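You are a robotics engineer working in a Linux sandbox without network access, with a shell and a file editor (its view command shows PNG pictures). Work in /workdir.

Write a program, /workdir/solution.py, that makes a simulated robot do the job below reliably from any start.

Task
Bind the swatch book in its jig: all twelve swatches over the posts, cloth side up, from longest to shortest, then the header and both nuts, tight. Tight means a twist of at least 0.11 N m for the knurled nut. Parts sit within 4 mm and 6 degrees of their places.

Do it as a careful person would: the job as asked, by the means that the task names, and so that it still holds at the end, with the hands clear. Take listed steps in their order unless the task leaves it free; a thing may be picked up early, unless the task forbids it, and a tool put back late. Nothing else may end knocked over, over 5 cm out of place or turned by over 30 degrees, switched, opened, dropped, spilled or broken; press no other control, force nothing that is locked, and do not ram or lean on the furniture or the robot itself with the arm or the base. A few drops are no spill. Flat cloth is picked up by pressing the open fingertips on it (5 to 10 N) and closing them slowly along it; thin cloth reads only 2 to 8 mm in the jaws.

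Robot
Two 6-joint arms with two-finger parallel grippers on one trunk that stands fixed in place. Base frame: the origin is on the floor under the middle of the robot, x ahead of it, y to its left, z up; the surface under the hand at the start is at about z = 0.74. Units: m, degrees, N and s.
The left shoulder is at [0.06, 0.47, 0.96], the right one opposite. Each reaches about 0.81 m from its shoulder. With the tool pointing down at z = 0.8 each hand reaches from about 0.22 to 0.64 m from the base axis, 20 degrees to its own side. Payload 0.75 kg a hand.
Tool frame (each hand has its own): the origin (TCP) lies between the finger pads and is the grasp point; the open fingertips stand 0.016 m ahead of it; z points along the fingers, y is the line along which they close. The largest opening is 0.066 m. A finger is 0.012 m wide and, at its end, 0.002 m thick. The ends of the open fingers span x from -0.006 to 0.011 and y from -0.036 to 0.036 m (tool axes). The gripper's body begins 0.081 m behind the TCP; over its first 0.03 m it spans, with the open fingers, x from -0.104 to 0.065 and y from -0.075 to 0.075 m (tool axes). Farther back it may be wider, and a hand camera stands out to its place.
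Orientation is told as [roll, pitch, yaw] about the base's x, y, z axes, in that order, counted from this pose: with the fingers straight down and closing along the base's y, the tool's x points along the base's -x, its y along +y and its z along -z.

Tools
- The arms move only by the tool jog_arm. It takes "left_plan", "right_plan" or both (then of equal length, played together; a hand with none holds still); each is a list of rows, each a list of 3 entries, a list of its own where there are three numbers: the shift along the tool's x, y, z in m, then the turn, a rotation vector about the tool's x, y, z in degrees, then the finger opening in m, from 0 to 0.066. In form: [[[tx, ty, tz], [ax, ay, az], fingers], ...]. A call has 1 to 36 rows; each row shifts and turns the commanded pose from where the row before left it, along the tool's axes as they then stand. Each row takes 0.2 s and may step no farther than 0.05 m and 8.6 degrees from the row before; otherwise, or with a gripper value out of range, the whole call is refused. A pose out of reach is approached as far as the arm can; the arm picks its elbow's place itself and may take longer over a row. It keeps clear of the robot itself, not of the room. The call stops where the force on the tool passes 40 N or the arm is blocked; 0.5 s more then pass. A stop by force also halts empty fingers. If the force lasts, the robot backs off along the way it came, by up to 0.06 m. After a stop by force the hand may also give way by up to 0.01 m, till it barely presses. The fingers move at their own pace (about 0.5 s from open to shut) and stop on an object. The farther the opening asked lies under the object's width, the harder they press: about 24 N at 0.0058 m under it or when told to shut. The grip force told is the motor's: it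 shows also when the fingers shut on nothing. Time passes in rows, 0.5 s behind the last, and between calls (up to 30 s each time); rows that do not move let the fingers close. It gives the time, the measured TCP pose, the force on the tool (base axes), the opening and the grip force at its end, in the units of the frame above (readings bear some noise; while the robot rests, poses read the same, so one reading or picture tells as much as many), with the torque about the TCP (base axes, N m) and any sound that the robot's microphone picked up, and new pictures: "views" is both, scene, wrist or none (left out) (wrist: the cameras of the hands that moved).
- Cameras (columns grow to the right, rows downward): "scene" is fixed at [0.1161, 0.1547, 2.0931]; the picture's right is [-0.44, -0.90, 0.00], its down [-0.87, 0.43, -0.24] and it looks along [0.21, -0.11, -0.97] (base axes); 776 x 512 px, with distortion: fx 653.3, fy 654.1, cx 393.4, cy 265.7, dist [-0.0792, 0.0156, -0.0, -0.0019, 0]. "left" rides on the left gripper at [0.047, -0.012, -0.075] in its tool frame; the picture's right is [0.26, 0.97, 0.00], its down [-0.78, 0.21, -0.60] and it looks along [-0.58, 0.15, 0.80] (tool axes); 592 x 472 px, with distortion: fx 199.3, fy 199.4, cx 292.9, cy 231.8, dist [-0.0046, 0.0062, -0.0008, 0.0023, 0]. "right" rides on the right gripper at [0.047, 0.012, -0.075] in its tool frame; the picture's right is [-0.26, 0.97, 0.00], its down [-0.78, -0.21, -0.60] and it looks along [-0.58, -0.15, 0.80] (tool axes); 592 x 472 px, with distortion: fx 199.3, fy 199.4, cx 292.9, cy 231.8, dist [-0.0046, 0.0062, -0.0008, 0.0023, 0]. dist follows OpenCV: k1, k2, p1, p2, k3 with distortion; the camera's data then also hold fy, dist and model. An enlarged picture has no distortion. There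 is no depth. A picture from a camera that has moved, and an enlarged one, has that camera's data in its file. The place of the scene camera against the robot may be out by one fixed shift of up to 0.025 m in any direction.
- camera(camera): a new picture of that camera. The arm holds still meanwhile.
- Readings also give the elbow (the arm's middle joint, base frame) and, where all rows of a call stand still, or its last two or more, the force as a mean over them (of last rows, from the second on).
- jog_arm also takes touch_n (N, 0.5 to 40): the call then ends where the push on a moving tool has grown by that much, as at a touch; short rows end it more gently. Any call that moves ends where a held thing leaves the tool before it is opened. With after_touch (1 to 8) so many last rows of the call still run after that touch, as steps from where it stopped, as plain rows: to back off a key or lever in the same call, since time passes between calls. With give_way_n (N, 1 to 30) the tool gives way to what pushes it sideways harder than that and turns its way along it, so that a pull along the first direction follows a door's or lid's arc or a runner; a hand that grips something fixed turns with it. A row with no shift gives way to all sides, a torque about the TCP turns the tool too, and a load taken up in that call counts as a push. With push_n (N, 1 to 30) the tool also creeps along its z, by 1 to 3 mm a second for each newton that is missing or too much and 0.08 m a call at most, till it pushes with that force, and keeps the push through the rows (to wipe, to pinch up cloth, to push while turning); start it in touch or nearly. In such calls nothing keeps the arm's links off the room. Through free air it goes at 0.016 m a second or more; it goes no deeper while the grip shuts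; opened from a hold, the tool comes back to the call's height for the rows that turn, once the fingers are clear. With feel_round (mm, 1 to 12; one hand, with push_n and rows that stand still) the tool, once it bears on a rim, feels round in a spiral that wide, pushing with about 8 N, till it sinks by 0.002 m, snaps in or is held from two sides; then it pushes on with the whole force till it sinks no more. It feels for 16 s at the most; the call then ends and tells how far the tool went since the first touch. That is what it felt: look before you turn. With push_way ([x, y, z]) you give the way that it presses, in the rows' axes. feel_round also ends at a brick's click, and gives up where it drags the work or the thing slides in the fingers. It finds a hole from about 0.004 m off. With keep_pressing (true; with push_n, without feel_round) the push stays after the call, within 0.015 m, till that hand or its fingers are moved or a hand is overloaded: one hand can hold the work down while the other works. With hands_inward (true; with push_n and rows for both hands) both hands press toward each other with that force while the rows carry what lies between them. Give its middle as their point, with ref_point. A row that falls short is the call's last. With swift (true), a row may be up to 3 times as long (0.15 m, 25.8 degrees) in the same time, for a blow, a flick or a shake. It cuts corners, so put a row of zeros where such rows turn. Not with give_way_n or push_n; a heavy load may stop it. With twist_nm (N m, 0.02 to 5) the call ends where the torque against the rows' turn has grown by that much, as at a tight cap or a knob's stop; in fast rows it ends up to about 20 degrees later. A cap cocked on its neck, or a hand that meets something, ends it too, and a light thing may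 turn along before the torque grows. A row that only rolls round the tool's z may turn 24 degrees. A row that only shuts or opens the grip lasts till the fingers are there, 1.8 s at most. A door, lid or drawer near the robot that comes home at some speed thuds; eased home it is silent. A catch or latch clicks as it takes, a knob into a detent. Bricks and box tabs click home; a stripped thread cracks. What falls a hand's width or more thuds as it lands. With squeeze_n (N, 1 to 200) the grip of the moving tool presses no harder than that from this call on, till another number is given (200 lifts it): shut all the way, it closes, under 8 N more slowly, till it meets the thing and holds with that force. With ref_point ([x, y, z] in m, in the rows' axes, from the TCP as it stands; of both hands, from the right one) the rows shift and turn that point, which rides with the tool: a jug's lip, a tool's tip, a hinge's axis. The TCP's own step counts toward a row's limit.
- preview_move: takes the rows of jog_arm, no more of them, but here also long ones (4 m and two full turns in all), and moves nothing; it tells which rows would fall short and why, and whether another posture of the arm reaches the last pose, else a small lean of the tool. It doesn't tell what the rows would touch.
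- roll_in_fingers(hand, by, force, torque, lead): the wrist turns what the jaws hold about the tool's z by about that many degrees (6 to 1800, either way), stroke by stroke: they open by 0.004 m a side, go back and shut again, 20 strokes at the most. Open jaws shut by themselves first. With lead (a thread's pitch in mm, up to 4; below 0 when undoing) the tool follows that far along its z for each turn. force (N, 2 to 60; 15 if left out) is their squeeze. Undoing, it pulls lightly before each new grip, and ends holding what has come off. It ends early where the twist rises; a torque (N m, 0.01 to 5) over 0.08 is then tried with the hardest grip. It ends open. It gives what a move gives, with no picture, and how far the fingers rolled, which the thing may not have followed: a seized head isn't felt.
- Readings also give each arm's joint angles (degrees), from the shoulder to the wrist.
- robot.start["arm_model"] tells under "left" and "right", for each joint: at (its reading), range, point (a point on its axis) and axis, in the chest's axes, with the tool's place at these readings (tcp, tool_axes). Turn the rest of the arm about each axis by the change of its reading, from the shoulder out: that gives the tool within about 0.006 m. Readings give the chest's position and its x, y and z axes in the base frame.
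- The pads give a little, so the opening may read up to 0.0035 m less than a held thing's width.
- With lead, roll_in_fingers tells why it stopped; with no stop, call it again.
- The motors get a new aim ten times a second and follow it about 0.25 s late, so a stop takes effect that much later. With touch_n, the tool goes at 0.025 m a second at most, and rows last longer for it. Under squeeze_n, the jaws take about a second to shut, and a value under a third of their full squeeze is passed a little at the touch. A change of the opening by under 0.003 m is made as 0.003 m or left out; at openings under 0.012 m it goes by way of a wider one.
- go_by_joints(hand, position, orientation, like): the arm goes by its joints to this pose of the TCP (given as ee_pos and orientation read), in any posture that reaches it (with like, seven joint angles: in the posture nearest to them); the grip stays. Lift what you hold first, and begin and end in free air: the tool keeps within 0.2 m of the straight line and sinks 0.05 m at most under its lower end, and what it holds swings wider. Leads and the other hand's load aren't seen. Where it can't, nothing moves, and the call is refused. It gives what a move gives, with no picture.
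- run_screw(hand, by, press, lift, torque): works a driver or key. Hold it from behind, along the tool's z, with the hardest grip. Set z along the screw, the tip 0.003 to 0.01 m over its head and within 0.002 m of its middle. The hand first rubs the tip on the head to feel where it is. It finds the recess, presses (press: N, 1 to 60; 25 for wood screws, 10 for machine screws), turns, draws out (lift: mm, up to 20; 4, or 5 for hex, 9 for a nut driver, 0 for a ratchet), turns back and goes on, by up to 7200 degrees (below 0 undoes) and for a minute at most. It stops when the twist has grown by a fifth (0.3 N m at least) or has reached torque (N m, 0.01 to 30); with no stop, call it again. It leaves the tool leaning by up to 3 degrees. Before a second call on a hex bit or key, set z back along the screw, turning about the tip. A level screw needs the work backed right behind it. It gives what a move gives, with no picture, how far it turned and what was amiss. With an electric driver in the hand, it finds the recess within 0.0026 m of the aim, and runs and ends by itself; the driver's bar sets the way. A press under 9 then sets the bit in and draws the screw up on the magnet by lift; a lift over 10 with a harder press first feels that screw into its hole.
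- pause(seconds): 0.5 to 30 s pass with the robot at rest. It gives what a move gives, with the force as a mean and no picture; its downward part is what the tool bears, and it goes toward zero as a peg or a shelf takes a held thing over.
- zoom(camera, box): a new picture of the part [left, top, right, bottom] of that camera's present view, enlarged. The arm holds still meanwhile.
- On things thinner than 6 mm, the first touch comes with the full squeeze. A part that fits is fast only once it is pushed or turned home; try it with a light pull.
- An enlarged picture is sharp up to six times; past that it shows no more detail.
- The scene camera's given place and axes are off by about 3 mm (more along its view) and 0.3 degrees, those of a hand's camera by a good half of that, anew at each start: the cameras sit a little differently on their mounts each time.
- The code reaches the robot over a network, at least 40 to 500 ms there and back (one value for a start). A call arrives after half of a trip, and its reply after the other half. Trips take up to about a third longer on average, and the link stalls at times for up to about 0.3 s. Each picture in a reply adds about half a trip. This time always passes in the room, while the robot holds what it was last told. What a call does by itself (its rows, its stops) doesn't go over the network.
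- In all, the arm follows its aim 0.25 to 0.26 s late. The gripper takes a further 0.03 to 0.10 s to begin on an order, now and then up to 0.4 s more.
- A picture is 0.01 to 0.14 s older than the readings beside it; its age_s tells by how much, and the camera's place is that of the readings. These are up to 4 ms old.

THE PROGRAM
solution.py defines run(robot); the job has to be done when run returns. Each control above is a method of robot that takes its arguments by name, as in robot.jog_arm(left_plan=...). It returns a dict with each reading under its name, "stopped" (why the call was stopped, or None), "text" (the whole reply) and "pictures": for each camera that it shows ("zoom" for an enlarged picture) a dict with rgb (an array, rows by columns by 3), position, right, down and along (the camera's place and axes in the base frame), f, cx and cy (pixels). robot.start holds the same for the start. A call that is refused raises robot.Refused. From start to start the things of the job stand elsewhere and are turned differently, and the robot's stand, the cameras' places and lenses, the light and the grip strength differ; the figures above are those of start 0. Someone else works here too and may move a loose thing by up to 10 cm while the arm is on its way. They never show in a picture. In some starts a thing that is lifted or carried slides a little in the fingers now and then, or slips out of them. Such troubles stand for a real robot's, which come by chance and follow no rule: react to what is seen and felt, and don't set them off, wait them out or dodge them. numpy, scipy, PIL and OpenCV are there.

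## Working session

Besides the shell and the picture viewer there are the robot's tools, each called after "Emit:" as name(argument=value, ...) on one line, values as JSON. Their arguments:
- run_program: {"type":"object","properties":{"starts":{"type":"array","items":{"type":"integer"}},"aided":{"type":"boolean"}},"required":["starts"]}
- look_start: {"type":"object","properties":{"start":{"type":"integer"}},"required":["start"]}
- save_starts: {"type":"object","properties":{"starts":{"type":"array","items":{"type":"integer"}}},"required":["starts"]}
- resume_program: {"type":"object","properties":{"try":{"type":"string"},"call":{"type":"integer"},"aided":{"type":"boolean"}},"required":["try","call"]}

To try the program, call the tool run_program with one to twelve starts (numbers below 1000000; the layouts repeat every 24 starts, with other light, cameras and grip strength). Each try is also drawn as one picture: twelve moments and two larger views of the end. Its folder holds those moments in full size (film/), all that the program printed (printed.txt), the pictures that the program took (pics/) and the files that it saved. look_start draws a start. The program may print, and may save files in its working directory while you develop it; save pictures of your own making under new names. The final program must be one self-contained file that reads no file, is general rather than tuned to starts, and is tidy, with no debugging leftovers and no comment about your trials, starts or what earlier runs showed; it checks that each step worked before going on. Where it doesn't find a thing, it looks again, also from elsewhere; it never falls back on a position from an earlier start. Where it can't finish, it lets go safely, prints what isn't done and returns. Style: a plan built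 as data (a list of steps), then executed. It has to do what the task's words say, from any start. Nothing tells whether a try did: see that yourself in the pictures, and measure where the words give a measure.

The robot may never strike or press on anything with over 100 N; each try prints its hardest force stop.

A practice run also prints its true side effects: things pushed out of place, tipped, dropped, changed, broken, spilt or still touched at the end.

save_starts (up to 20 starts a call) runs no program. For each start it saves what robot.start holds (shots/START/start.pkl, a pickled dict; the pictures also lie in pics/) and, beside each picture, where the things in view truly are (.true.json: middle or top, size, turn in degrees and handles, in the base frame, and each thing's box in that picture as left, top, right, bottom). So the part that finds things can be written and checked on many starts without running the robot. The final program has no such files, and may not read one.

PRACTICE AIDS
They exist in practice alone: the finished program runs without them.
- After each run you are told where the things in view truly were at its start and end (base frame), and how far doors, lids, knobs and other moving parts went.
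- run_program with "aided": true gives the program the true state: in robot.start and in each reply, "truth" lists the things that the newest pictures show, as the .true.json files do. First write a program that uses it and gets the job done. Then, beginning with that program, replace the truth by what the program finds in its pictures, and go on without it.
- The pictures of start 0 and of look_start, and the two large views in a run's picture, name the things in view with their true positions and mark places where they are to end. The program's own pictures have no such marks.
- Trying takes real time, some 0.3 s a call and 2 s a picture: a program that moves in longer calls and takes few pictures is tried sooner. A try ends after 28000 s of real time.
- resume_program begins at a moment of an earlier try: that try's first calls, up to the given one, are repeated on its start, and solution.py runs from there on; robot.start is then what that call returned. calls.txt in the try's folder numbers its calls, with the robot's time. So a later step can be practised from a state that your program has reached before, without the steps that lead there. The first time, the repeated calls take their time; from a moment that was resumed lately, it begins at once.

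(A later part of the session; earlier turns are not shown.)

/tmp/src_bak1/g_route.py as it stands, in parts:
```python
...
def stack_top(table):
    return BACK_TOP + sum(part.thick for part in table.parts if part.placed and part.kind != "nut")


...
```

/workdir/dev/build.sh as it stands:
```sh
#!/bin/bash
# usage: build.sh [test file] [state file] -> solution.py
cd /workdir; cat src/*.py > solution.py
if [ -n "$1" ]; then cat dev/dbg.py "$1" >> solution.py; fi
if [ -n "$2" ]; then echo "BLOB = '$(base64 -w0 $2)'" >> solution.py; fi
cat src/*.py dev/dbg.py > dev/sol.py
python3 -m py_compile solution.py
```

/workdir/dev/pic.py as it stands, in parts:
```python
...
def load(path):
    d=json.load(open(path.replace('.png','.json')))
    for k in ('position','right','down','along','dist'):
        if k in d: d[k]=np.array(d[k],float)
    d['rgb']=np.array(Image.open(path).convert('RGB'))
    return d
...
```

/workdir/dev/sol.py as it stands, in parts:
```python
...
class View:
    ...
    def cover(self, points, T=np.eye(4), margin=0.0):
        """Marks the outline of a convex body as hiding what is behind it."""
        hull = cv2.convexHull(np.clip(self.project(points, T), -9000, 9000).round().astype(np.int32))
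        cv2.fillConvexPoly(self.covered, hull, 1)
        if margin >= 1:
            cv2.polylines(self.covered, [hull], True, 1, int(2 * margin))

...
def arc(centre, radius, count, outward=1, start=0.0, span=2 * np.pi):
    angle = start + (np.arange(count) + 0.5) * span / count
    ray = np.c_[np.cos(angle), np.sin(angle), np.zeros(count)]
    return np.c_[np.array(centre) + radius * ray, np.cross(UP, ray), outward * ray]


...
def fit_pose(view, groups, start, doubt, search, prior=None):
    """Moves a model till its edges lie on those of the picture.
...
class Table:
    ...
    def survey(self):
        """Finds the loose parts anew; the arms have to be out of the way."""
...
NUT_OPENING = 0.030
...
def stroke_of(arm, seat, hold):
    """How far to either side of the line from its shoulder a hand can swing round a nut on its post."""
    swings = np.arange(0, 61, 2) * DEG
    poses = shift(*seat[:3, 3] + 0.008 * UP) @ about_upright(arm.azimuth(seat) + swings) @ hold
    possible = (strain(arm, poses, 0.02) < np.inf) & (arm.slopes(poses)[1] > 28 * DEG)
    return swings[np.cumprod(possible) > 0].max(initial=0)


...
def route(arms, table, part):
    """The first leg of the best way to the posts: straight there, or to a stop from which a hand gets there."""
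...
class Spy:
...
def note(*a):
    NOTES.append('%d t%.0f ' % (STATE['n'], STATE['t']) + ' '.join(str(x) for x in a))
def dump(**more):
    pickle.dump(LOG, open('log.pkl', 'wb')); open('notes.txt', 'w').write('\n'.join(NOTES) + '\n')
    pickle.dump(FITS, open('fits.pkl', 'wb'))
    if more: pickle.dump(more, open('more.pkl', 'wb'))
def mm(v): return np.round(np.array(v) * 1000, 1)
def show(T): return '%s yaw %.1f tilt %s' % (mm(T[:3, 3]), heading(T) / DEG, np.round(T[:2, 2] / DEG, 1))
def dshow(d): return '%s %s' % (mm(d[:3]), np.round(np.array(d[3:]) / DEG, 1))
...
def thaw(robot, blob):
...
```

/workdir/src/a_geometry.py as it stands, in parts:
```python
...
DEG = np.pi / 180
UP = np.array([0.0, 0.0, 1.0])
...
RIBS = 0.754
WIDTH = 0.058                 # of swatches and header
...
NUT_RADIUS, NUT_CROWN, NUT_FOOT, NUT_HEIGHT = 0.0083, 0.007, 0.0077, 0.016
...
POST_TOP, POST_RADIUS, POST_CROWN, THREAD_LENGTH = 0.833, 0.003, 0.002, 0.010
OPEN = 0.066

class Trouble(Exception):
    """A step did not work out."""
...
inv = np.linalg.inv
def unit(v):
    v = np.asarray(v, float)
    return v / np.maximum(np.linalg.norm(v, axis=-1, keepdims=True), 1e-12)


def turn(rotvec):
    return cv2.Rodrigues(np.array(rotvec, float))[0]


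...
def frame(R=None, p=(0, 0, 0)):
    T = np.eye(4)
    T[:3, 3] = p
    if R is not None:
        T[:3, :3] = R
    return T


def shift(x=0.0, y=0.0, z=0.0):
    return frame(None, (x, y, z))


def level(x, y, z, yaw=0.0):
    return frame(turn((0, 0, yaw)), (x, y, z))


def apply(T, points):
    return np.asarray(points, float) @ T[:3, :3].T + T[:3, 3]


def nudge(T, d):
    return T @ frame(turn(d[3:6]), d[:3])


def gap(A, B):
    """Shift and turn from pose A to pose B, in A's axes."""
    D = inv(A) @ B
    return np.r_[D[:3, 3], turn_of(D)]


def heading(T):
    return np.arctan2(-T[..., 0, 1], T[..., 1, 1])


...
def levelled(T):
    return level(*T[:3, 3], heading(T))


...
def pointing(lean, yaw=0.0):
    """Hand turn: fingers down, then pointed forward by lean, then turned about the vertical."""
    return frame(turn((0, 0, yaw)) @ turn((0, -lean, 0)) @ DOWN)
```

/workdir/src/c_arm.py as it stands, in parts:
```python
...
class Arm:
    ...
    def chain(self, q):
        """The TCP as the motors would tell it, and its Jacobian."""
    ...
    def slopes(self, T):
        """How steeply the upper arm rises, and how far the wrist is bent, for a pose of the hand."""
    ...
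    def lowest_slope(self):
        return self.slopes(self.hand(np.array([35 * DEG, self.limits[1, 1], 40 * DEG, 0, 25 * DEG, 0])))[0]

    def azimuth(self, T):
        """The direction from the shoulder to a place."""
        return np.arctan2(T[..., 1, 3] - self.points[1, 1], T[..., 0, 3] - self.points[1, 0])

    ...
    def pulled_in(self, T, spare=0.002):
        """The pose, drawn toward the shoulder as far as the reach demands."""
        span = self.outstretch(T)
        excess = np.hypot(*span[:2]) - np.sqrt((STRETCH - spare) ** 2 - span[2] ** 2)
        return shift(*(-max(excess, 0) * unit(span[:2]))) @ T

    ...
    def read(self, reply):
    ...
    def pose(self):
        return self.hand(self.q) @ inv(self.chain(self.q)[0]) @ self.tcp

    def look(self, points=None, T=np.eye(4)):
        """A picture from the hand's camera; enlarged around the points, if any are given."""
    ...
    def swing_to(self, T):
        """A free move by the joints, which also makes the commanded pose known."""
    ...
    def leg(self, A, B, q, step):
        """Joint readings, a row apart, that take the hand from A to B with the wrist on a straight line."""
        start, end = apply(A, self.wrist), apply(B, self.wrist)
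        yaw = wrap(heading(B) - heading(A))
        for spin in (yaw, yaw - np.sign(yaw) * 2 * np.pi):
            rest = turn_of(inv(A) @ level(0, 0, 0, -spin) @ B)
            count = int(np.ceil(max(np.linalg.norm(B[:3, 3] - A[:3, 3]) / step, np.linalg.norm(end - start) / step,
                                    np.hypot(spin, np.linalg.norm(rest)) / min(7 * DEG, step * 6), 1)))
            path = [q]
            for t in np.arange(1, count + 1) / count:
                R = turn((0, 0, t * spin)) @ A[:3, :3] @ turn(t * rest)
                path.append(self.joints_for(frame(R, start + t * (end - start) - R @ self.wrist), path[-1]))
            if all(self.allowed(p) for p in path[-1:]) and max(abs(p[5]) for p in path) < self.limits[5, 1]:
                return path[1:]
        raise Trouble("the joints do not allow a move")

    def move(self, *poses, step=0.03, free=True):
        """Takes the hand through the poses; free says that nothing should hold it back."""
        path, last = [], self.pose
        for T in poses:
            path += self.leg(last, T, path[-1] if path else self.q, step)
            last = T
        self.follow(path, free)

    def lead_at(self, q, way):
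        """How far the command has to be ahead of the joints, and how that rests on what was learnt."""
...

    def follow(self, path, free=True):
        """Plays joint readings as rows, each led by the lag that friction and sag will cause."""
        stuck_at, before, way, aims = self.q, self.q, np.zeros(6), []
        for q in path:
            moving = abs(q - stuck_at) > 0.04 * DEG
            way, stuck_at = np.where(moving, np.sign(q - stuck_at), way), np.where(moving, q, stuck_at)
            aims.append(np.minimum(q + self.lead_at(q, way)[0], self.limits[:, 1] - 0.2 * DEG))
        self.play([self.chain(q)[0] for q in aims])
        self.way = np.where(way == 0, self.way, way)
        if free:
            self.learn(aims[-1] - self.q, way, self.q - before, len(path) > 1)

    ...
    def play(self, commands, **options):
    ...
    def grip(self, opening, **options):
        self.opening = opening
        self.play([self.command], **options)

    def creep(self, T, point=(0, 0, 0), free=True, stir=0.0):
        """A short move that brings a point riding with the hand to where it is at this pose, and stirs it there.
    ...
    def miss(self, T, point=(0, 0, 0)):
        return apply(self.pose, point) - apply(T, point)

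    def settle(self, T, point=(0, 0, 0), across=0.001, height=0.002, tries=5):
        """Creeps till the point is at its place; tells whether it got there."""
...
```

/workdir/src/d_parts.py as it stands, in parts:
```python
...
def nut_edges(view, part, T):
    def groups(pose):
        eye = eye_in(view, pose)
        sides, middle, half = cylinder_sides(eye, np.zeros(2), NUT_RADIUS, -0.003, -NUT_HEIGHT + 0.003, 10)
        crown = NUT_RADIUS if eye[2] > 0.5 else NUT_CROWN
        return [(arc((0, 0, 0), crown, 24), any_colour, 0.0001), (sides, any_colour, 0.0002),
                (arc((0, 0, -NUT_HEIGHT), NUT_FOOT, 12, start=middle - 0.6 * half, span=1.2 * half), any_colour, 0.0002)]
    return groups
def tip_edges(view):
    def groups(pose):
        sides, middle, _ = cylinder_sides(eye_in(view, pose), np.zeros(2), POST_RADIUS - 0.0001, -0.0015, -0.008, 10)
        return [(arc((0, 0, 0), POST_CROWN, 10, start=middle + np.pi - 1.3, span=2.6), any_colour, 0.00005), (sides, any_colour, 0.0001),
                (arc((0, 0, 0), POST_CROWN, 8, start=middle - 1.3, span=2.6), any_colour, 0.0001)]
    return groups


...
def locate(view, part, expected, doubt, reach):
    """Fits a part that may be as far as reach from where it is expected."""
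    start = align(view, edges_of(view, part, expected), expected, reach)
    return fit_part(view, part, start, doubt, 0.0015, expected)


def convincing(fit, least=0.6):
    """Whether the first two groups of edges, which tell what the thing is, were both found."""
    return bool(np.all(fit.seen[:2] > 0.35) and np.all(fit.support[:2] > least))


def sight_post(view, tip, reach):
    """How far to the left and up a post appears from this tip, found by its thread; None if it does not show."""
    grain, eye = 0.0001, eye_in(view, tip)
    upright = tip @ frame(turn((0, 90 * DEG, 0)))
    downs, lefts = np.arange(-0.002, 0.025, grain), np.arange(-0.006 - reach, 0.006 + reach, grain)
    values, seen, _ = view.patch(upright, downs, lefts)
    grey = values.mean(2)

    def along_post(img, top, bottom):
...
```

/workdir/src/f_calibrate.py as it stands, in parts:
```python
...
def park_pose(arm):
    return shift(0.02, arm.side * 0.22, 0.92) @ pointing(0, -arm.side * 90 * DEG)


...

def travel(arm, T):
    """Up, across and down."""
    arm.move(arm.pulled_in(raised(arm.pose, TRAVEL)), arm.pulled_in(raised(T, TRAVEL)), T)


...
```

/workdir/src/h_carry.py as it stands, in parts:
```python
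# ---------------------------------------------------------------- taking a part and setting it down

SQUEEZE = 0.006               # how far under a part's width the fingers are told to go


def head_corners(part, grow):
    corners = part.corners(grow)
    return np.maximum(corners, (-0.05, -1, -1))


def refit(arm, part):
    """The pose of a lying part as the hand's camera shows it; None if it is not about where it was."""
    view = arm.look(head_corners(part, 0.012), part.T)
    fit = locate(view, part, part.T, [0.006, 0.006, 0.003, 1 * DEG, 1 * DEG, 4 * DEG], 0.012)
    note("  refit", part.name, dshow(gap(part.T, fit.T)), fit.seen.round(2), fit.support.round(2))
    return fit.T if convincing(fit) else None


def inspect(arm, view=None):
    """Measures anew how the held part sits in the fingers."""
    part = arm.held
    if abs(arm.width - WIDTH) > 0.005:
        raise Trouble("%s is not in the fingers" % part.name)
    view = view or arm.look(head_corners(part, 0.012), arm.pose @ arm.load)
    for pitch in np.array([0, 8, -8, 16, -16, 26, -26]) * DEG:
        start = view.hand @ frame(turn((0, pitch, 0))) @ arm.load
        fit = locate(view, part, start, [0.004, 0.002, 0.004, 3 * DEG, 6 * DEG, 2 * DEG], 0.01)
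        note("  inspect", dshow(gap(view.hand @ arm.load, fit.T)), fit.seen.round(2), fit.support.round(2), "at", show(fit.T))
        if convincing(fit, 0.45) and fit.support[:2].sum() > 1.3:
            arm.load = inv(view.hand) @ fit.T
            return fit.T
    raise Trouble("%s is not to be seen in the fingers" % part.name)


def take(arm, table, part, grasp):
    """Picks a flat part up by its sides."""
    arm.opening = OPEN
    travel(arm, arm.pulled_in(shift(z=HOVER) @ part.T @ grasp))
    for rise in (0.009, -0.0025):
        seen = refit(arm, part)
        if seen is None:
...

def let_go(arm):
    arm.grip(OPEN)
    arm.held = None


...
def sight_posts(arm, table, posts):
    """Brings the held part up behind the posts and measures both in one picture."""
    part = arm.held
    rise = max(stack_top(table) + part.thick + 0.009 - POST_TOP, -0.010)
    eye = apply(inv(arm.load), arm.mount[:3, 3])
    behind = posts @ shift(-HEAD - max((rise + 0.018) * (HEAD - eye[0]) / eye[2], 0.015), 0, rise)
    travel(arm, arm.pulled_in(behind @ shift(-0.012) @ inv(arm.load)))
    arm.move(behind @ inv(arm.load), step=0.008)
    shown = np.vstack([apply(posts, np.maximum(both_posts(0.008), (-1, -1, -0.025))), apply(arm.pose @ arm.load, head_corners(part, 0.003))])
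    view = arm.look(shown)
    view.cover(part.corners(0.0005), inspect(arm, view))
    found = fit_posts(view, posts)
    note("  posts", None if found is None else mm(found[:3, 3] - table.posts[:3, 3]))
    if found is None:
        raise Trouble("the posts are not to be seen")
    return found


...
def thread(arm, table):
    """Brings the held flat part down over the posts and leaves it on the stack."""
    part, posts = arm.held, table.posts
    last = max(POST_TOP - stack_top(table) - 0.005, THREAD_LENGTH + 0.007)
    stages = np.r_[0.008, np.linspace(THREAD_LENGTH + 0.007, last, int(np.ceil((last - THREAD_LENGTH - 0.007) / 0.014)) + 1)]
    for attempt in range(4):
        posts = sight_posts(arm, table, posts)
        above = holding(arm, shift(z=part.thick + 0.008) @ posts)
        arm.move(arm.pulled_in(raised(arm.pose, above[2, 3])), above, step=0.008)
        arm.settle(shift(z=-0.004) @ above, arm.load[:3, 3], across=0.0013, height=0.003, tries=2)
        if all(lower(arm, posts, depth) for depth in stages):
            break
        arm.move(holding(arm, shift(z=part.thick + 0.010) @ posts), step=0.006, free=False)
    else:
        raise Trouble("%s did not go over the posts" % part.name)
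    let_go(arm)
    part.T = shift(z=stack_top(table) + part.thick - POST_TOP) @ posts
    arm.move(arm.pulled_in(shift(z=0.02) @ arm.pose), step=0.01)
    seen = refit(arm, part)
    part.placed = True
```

View /tmp/m.png

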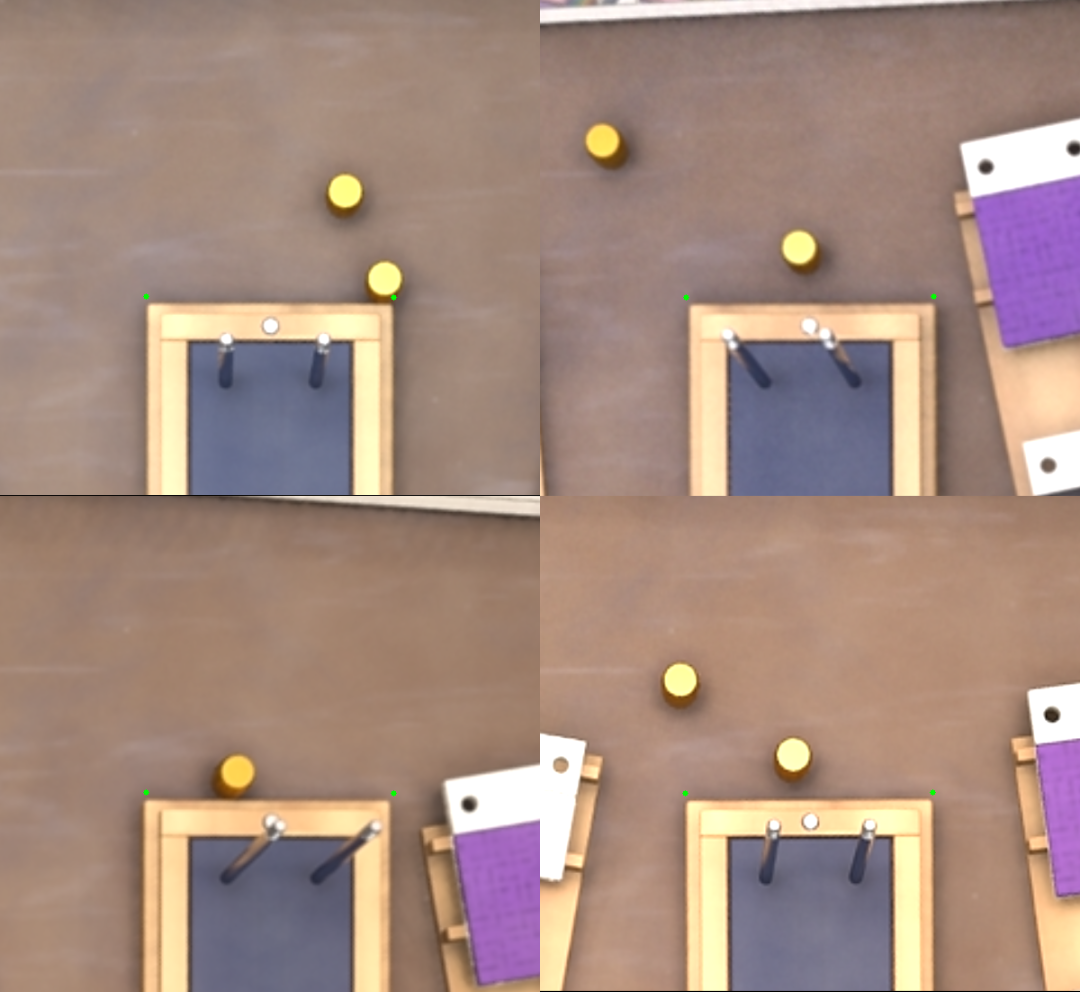

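```bash
cd /workdir
python3 - <<'E'
p='src/h_carry.py'; s=open(p).read()
old=s[:s.index("def let_go")]
new='''# ---------------------------------------------------------------- taking a part and setting it down

HOVER = 0.028                 # above a grasp, from where the part is looked at
SQUEEZE = 0.008               # how far under a part's width the fingers are told to go


def head_corners(part, grow):
    corners = part.corners(grow)
    return np.maximum(corners, (-0.05, -1, -1))


def width_in(part, hold):
    return part.length if part.kind == "nut" or abs(hold[1, 1]) < 0.5 else WIDTH


def refit(arm, part):
    """The pose of a lying part as the hand's camera shows it; None if it is not about where it was."""
    view = arm.look(head_corners(part, 0.012), part.T)
    fit = locate(view, part, part.T, [0.006, 0.006, 0.003, 1 * DEG, 1 * DEG, 1e-4 if part.kind == "nut" else 4 * DEG], 0.012)
    note("  refit", part.name, dshow(gap(part.T, fit.T)), fit.seen.round(2), fit.support.round(2))
    return fit.T if convincing(fit) else None


def inspect(arm, view=None):
    """Measures anew how the held part sits in the fingers."""
    part = arm.held
    if abs(arm.width - width_in(part, arm.load)) > 0.004:
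        raise Trouble("%s is not in the fingers" % part.name)
    view = view or arm.look(head_corners(part, 0.012), arm.pose @ arm.load)
    closing = abs(arm.load[1, :3])
    doubt = np.r_[0.004 - 0.002 * closing, (3 + 3 * closing[:2]) * DEG, 1e-4 if part.kind == "nut" else 2 * DEG]
    for pitch in np.array([0, 8, -8, 16, -16, 26, -26]) * DEG:
        start = view.hand @ frame(turn((0, pitch, 0))) @ arm.load
        fit = locate(view, part, start, doubt, 0.01)
        note("  inspect", dshow(gap(view.hand @ arm.load, fit.T)), fit.seen.round(2), fit.support.round(2), "at", show(fit.T))
        if convincing(fit, 0.45) and fit.support[:2].sum() > 1.3:
            arm.load = inv(view.hand) @ fit.T
            return fit.T
    raise Trouble("%s is not to be seen in the fingers" % part.name)


def take(table, part, leg):
    """Picks a part up by its sides."""
    arm, nut = leg.arm, part.kind == "nut"
    arm.opening = leg.opening
    travel(arm, arm.pulled_in(shift(z=HOVER + 0.015 * nut) @ part.T @ leg.grasp))
    for rise in (0.014, 0) if nut else (0.009, -0.0025):
        seen = refit(arm, part)
        if seen is None:
            raise Trouble("%s is not where it was" % part.name)
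        part.T = levelled(seen)
        goal = within_reach(arm, shift(z=rise) @ part.T @ leg.grasp)
        arm.move(goal, step=0.008, free=rise > 0)
        note("  down", dshow(gap(goal, arm.pose)), mm(arm.miss(goal)))
    arm.grip(width_in(part, leg.hold) - SQUEEZE)
    note("  grip", mm(arm.width), arm.reply[arm.name + "_finger_force"], mm(arm.miss(goal)))
    arm.held, arm.load = part, inv(nudge(leg.hold, gap(part.T @ leg.grasp, arm.pose) * (1, 0, 1, 0, 1, 0)))
    if part.kind == "swatch" and part.T[2, 3] - part.thick > RIBS - 0.004:
        table.slots.append(part.T @ shift(*part.middle()))
    arm.move(arm.pulled_in(shift(z=0.03) @ arm.pose), step=0.01)
    inspect(arm)


'''
s=s.replace(old,new)
s=s.replace('''def let_go(arm):
    arm.grip(OPEN)
''','''def let_go(arm):
    arm.grip(NUT_OPENING if arm.held.kind == "nut" else OPEN)
''')
s=s.replace("stack_top(table) + part.thick + 0.009 - POST_TOP","table.seat(part)[2, 3] + 0.009 - POST_TOP")
s=s.replace("max(POST_TOP - stack_top(table) - 0.005,","max(POST_TOP - table.seat(part)[2, 3] + part.thick - 0.005,")
s=s.replace("shift(z=stack_top(table) + part.thick - POST_TOP) @ posts","shift(z=table.seat(part)[2, 3] - POST_TOP) @ posts")
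open(p,'w').write(s)
p='src/f_calibrate.py'; s=open(p).read()
s=s.replace('''def travel(arm, T):''','''def within_reach(arm, T):
    """The pose, leaned forward as far as the shoulder's lower stop demands."""
    for lean in np.arange(0, 8, 0.5) * DEG:
        leaned = T @ frame(turn((0, -lean, 0)))
        if arm.slopes(leaned)[0] > arm.lowest_slope() + 0.2 * DEG:
            return leaned
    raise Trouble("a pose is out of reach")


def travel(arm, T):''')
open(p,'w').write(s)
p='src/d_parts.py'; s=open(p).read()
s=s.replace('''        return [(arc((0, 0, 0), crown, 24), any_colour, 0.0001), (sides, any_colour, 0.0002),
                (arc((0, 0, -NUT_HEIGHT), NUT_FOOT, 12, start=middle - 0.6 * half, span=1.2 * half), any_colour, 0.0002)]''','''        foot = arc((0, 0, -NUT_HEIGHT), NUT_FOOT, 14, start=middle - 0.6 * half, span=1.2 * half)
        return [(arc((0, 0, 0), crown, 24), any_colour, 0.0001), (np.vstack([sides, foot]), any_colour, 0.0002)]''')
s=s.replace("-NUT_HEIGHT + 0.003, 10)","-NUT_HEIGHT + 0.003, 7)")
s=s.replace('''def sight_post(view''','''def fit_tip(view, header, y):
    """The tip of the post that stands out of this hole of the header."""
    middle = levelled(header) @ shift(0, y, TIP_ABOVE_HEADER)
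    away = unit((middle[:3, 3] - view.T[:3, 3]) * (1, 1, 0))
    fits = [fit_pose(view, tip_edges(view), shift(*(along * away + aside * np.cross(UP, away))) @ middle,
                     [0.001, 0.001, 0.0002, 1e-4, 1e-4, 1e-4], 0.0005, middle)
            for along in (-0.001, 0, 0.001) for aside in (-0.0005, 0.0005)]
    best = max(fits, key=lambda fit: fit.support @ fit.seen)
    note("  tip", mm(gap(middle, best.T)[:3]), best.seen.round(2), best.support.round(2))
    return best.T if convincing(best) and np.linalg.norm(gap(middle, best.T)[:2]) < 0.002 else middle


def sight_post(view''')
open(p,'w').write(s)
p='src/a_geometry.py'; s=open(p).read()
s=s.replace("OPEN = 0.066","TIP_ABOVE_HEADER, PITCH = 0.0096, 0.001\nOPEN = 0.066")
open(p,'w').write(s)
p='src/c_arm.py'; s=open(p).read()
s=s.replace("def follow(self, path, free=True):","def follow(self, path, free=True, **options):").replace("self.play([self.chain(q)[0] for q in aims])","self.play([self.chain(q)[0] for q in aims], **options)")
s=s.replace("def move(self, *poses, step=0.03, free=True):","def move(self, *poses, step=0.03, free=True, **options):").replace("        self.follow(path, free)\n\n    def lead_at","        self.follow(path, free, **options)\n\n    def lead_at")
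s=s.replace("min(7 * DEG, step * 6)","min(8 * DEG, step * 6)")
open(p,'w').write(s)
E
cat > src/i_nuts.py <<'E'
# ---------------------------------------------------------------- the nuts

FOOT = np.array([0, 0, -NUT_HEIGHT])
LEAD_IN = 0.003               # how far a centred nut drops over its post before the thread takes


def sight_header(arm, table, nut, T):
    """One picture of the header and of a nut at about this pose; gives the view and the header's pose in it."""
    header = table.header
    view = arm.look(np.vstack([apply(header.T, header.corners(0.002)[::2]), apply(T, nut.corners(0.005))]))
    bare = view.covered.copy()
    view.cover(nut.corners(0.001), T)
    for other in table.nuts:
        if other.placed:
            view.cover(other.corners(0.002), other.T)
    fit = locate(view, header, header.T, [0.004, 0.004, 0.003, 0.5 * DEG, 0.5 * DEG, 3 * DEG], 0.008)
    note("  header", dshow(gap(header.T, fit.T)), fit.seen.round(2), fit.support.round(2))
    view.covered = bare
    if fit.support[1] < 0.6 or fit.seen[1] < 0.4:
        raise Trouble("the header is not to be seen")
    return view, fit.T


def swing_round(arm, place, hold, start, end, **options):
    """Swings the hand about the upright through a place, from one azimuth to another."""
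    count = int(abs(end - start) / (7.5 * DEG)) + 1
    arm.move(*[level(*place, azimuth) @ hold for azimuth in np.linspace(start, end, count + 1)[1:]], **options)


def start_nut(arm, table):
    """Sets the held nut on its post and turns it into the thread."""
    nut, seat = arm.held, table.seat(arm.held)
    stroke = min(stroke_of(arm, seat, inv(arm.load)), 45 * DEG)
    first, last = arm.azimuth(seat) + stroke, arm.azimuth(seat) - stroke
    tip = apply(table.header.T, (0, nut.post, TIP_ABOVE_HEADER))

    def over(rise):
        return level(*tip - FOOT + rise * UP, first) @ inv(arm.load)
    eye = apply(inv(arm.load), arm.mount[:3, 3])
    clear = 0.003 + 0.012 * (eye[2] + NUT_HEIGHT) / -eye[0]
    for attempt in range(4):
        travel(arm, arm.pulled_in(over(clear + 0.004)))
        arm.move(over(clear), step=0.004)
        view, header = sight_header(arm, table, nut, arm.pose @ arm.load)
        view.cover(nut.corners(), inspect(arm, view))
        tip, foot = fit_tip(view, header, nut.post)[:3, 3], apply(arm.load, FOOT)
        arm.settle(over(0.002), foot, across=0.001, height=0.003, tries=3)
        for stir in (0, 0.0013, 0.002, 0.003):
            arm.creep(over(-LEAD_IN - 0.003), foot, free=False, stir=stir)
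            sunk = tip - apply(inspect(arm), FOOT)
            note("  SUNK", mm(stir), mm(sunk), "hand", mm(tip - apply(arm.pose, foot)))
            if sunk[2] > 0.7 * LEAD_IN:
                break
        if sunk[2] > 0.7 * LEAD_IN and np.hypot(*sunk[:2]) < 0.004:
            break
    else:
        raise Trouble("%s did not go onto its post" % nut.name)
    nut.T = arm.pose @ arm.load
    swing_round(arm, nut.T[:3, 3] - 0.003 * UP, inv(arm.load), first, last, free=False)
    let_go(arm)
E
cat > dev/t_nut3.py <<'E'
def true_of(robot, name, near=None):
    L=[t for t in (robot.truth or []) if t['name'].startswith(name)]
    if near is not None: L=sorted(L,key=lambda t:np.hypot(t['centre'][0]-near[0]-.011,t['centre'][1]-near[1]-.005))
    return (L[0]['centre'],L[0]['yaw'],L[0]['tilt']) if L else None
def ft(arm):
    r=arm.reply; t=np.array(r[arm.name+'_ft_torque'])
    return round(float(t@arm.tcp[:3,2]),3)
def run(robot):
    robot = Spy(robot)
    arms, table = thaw(robot, BLOB)
    try:
        nut=table.nuts[0]; arm=arms[0]
        arm.move(shift(.50,.20,.86)@pointing(30*DEG,-70*DEG)); arm.move(shift(.545,.115,.785)@pointing(45*DEG,-75*DEG))
        v=arm.look(np.array([(.02,.06,-.095),(.045,.0,-.07),(.02,.0,-.095),(.045,.06,-.07)]),table.posts); V.append((STATE['pics'],v.T))
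        v=arm.look(); V.append((STATE['pics'],v.T))
        for k in range(2):
            leg=route(arms,table,nut)
            try: take(table,nut,leg); break
            except Trouble as e:
                note(e); travel(arm,park_pose(arm)); keep=table.fixed; table.survey(); table.fixed=keep; table.nuts.sort(key=lambda n:-n.T[1,3]); nut=table.nuts[0]; nut.post=.02
        start_nut(arm,table)
        seat=table.seat(nut); hold=leg.hold; s=stroke_of(arm,seat,hold); a=arm.azimuth(seat); note('stroke',s/DEG)
        tight=0; now=a-45*DEG
        for k in range(30):
            swing_round(arm,nut.T[:3,3],hold,now,a+s)
            view,H=sight_header(arm,table,nut,nut.T); f=locate(view,nut,nut.T,[.003,.003,.002,DEG,DEG,1e-4],.005); nut.T=level(*f.T[:3,3])
            note('BACK',k,'gap',mm(apply(inv(H)@nut.T,FOOT)),f.support.round(2),true_of(robot,'knurled',arm.pose[:2,3]))
            arm.settle(level(*nut.T[:3,3],a+s)@hold,across=.0015,tries=2); arm.grip(.008); now=a-s
            tw=[.1,.15,.2,.25,.3,.4,.5][tight]
            try:
                swing_round(arm,nut.T[:3,3]-.0005*UP,hold,a+s,a-s,free=False,twist_nm=tw); note('  free',tw,ft(arm),mm(arm.miss(level(*nut.T[:3,3],a-s)@hold))); arm.grip(NUT_OPENING)
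                if tight>2: break
            except Trouble as e:
                now=heading(arm.pose); note('  STOP',tw,'after %.0f'%((a+s-now)/DEG),ft(arm),e); arm.grip(NUT_OPENING); tight+=k>13
                arm.move(arm.pulled_in(shift(z=.03)@arm.pose)); arm.swing_to(arm.pose); arm.move(level(*nut.T[:3,3],now)@hold,step=.008)
                if tight>6: break
        arm.look()
    except Exception:
        traceback.print_exc(limit=-3)
    finally:
        dump(V=V)
V = []
E
dev/build.sh dev/t_nut3.py dev/s0.bin
```

```text
(no output)
```

Emit:
resume_program(try="016_start0", call=395, aided=true)

```text
start 0: the program ran to its end; ended at 924 s after 135 calls; force stops 0; side effects: wbook back was pushed out of place; wbook header is still touched; picture: runs/025_start0/film.png
truly, at the start (base frame, m): black swatch middle [0.356, -0.136, 0.756], turned -88.0 degrees; brown swatch middle [0.369, 0.341, 0.756], turned -85.0 degrees; red swatch middle [0.359, -0.224, 0.756], turned -88.0 degrees; orange swatch middle [0.376, 0.253, 0.756], turned -85.0 degrees; yellow swatch middle [0.361, -0.312, 0.756], turned -88.0 degrees; green swatch middle [0.384, 0.166, 0.756], turned -85.0 degrees; teal swatch middle [0.534, -0.218, 0.756], turned -88.0 degrees; blue swatch middle [0.551, 0.269, 0.756], turned -85.0 degrees; purple swatch middle [0.531, -0.131, 0.756], turned -88.0 degrees; pink swatch middle [0.536, -0.306, 0.756], turned -88.0 degrees; beige swatch middle [0.543, 0.357, 0.756], turned -85.0 degrees; white swatch middle [0.558, 0.181, 0.756], turned -85.0 degrees; book header middle [0.63, -0.1, 0.745], turned -56.0 degrees; knurled nut middle [0.633, 0.242, 0.748], turned -74.0 degrees; knurled nut middle [0.617, 0.023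, 0.748], turned 77.0 degrees; ribbed board middle [0.446, -0.221, 0.747], turned -88.0 degrees
truly, at the end (base frame, m): black swatch middle [0.455, 0.018, 0.772], turned -93.0 degrees; brown swatch middle [0.461, 0.015, 0.777], turned -92.0 degrees; red swatch middle [0.465, 0.014, 0.781], turned -92.0 degrees; orange swatch middle [0.47, 0.011, 0.786], turned -92.0 degrees; yellow swatch middle [0.475, 0.008, 0.79], turned -92.0 degrees; green swatch middle [0.48, 0.007, 0.795], turned -92.0 degrees; teal swatch middle [0.485, 0.004, 0.799], turned -93.0 degrees; blue swatch middle [0.491, 0.002, 0.804], turned -92.0 degrees; purple swatch middle [0.495, -0.001, 0.808], turned -92.0 degrees; pink swatch middle [0.5, -0.003, 0.812], turned -92.0 degrees; beige swatch middle [0.505, -0.005, 0.817], turned -92.0 degrees; white swatch middle [0.51, -0.008, 0.821], turned -91.0 degrees; book header middle [0.52, -0.012, 0.828], turned -91.0 degrees; knurled nut middle [0.529, 0.001, 0.848], turned -51.0 degrees; knurled nut middle [0.617, 0.023, 0.748], turned 77.0 degrees; swatch book back middle [0.453, 0.003, 0.802], turned -92.0 degrees
Traceback (most recent call last):
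  File "solution.py", line 1653, in run
    view,H=sight_header(arm,table,nut,nut.T); f=locate(view,nut,nut.T,[.003,.003,.002,DEG,DEG,1e-4],.005); nut.T=level(*f.T[:3,3])
           ~~~~~~~~~~~~^^^^^^^^^^^^^^^^^^^^^
  File "solution.py", line 1533, in sight_header
    raise Trouble("the header is not to be seen")
<run_path>.Trouble: the header is not to be seen
```

```bash
cd /workdir; r=$(ls -d runs/* | tail -1); grep -v -E "header|settle" $r/notes.txt | cut -c1-170
```

```text
6 t638   refit the left nut [5.  1.3 2.9] [-0.  -0.1  0. ] [1. 1.] [0. 0.]
6 t638 the left nut is not where it was
16 t657   refit the left nut [0.4 0.3 0.1] [-0.3 -0.3 -0. ] [1. 1.] [1. 1.]
17 t659   down [ 2.  -0.3  0.1] [-0.1  0.2 -0.1] [-1.6  0.5 -1.2]
18 t659   refit the left nut [-0.2 -0.2  0.5] [-0.1 -0.3 -0. ] [1. 1.] [1. 1.]
19 t660   down [ 0.  -0.3 -0.3] [-0.1 -0.2 -0.1] [-0.3 -0.2  0.2]
20 t662   grip 15.8 18.2 [ 0.7 -0.6  0.5]
22 t663   inspect [ 0.4  0.2 -0.3] [ 0.3 -0.6 -0. ] [0.83 0.57] [0.95 1.  ] at [630.1 181.1 788.3] yaw -27.0 tilt [-0.7 -0.4]
25 t668   inspect [ 0.4  0.1 -0.4] [ 0.2  0.2 -0. ] [0.83 0.54] [1. 1.] at [516.6  34.8 860.1] yaw 1.0 tilt [ 0.5 -0.7]
25 t668   tip [0.6 0.7 0.1] [1. 1. 1.] [1.   1.   0.75]
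28 t671   inspect [-0.4 -0.   0.3] [-0.2 -0.5 -0. ] [0.83 0.57] [0.85 1.  ] at [518.6  34.2 846.4] yaw 1.3 tilt [-0.3 -0.5]
28 t671   SUNK 0 [-1.   0.4  3.1] hand [-1.4  0.4  3.7]
30 t676 stroke 59.99999999999999
32 t680 BACK 0 gap [ 1.4 20.8  6.4] [1. 1.] ([0.529, 0.039, 0.838], -122.0, 0)
35 t688   free 0.1 0.045 [-0.6 -1.2  0.5]
38 t693 BACK 1 gap [ 1.4 20.7  6. ] [1.   0.93] ([0.529, 0.039, 0.838], 116.0, 0)
40 t701   free 0.1 0.044 [-0.5 -1.5  1.1]
43 t706 BACK 2 gap [ 1.2 20.6  5.8] [0.96 0.93] ([0.529, 0.04, 0.837], 0.0, 0)
46 t715   free 0.1 0.011 [-0.8 -1.2  0.8]
49 t720 BACK 3 gap [ 1.4 20.7  5.4] [1.   0.82] ([0.529, 0.04, 0.837], -120.0, 0)
51 t727   free 0.1 0.013 [-0.9 -1.5  1.4]
54 t733 BACK 4 gap [ 1.1 20.6  5.2] [0.92 0.96] ([0.529, 0.041, 0.837], 118.0, 0)
56 t740   free 0.1 0.025 [-0.3 -0.7  1.3]
59 t745 BACK 5 gap [ 1.3 20.6  4.8] [0.96 0.89] ([0.529, 0.04, 0.836], 2.0, 0)
61 t751   free 0.1 0.081 [-0.4 -0.8  0.8]
64 t757 BACK 6 gap [ 1.2 20.5  4.5] [0.96 0.75] ([0.529, 0.04, 0.836], -118.0, 0)
66 t764   free 0.1 0.008 [-0.4 -0.2  0.5]
69 t770 BACK 7 gap [ 1.1 20.8  4.2] [0.92 0.89] ([0.529, 0.041, 0.836], 118.0, 0)
71 t778   free 0.1 0.084 [-0.7 -1.2  0.2]
74 t783 BACK 8 gap [ 0.9 20.7  4. ] [0.96 0.89] ([0.529, 0.041, 0.835], 1.0, 0)
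76 t790   free 0.1 0.032 [-0.2 -1.5  0.5]
79 t796 BACK 9 gap [ 0.8 20.3  3.6] [0.96 0.75] ([0.529, 0.04, 0.835], -118.0, 0)
81 t802   free 0.1 0.006 [-0.1 -0.   0.7]
84 t807 BACK 10 gap [ 0.6 20.3  3.4] [0.96 0.82] ([0.529, 0.04, 0.835], 120.0, 0)
86 t814   free 0.1 0.048 [0.8 0.4 0.8]
89 t819 BACK 11 gap [ 1.  20.4  2. ] [0.92 0.79] ([0.529, 0.04, 0.834], 2.0, 0)
91 t826   free 0.1 0.033 [0.6 0.1 0.5]
94 t831 BACK 12 gap [ 0.4 20.3  2. ] [0.92 0.54] ([0.529, 0.041, 0.834], -117.0, 0)
98 t840   free 0.1 0.047 [ 0.9  1.8 -1.6]
101 t846 BACK 13 gap [ 0.5 20.3  1.6] [0.83 0.75] ([0.529, 0.041, 0.834], 121.0, 0)
103 t853   free 0.1 -0.003 [0.3 0.3 0.8]
106 t859 BACK 14 gap [ 0.3 20.1  1.4] [0.92 0.64] ([0.529, 0.041, 0.833], 3.0, 0)
108 t865   free 0.1 0.04 [ 0.3 -0.2  0.8]
111 t871 BACK 15 gap [ 0.5 20.4  0.9] [1.   0.71] ([0.529, 0.04, 0.833], -116.0, 0)
113 t878   free 0.1 0.059 [-0.1 -0.9  1.4]
116 t884 BACK 16 gap [-0.  19.9  0.8] [0.92 0.79] ([0.529, 0.04, 0.833], 123.0, 0)
118 t890   free 0.1 0.04 [ 0.2 -0.4 -0.2]
121 t896 BACK 17 gap [ 1.  20.5  0. ] [1.   0.89] ([0.529, 0.041, 0.832], 4.0, 0)
123 t901   STOP 0.1 after 48 -0.046 the arm was stopped: stopped in row 8 (left hand): the torque grew by the amount asked; the commanded pose is now the measured one
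129 t909 BACK 18 gap [-0.1 19.8  0.7] [0.96 0.86] ([0.528, 0.041, 0.832], -31.0, 0)
132 t918   free 0.15 -0.045 [ 2.2  4.5 -2.3]
```

```bash
cd /workdir; ls; ls runs | tail -5; wc -l src/*.py; ls runs/025_start0 runs/025_start0/film
```

```text
__pycache__
dev
pics
runs
shots
solution.py
src
start0
021_start0
022_start0
023_start0
024_start0
025_start0
  109 src/a_geometry.py
  183 src/b_view.py
  311 src/c_arm.py
  282 src/d_parts.py
  177 src/e_survey.py
   92 src/f_calibrate.py
  207 src/g_route.py
  152 src/h_carry.py
   60 src/i_nuts.py
 1573 total
runs/025_start0:
calls.txt
film
film.png
fits.pkl
log.pkl
more.pkl
notes.txt
pics
printed.txt
solution.py

runs/025_start0/film:
00_621s.png
01_645s.png
02_645s.png
03_680s.png
04_720s.png
05_758s.png
06_758s.png
07_802s.png
08_846s.png
09_891s.png
10_891s.png
11_924s.png
```

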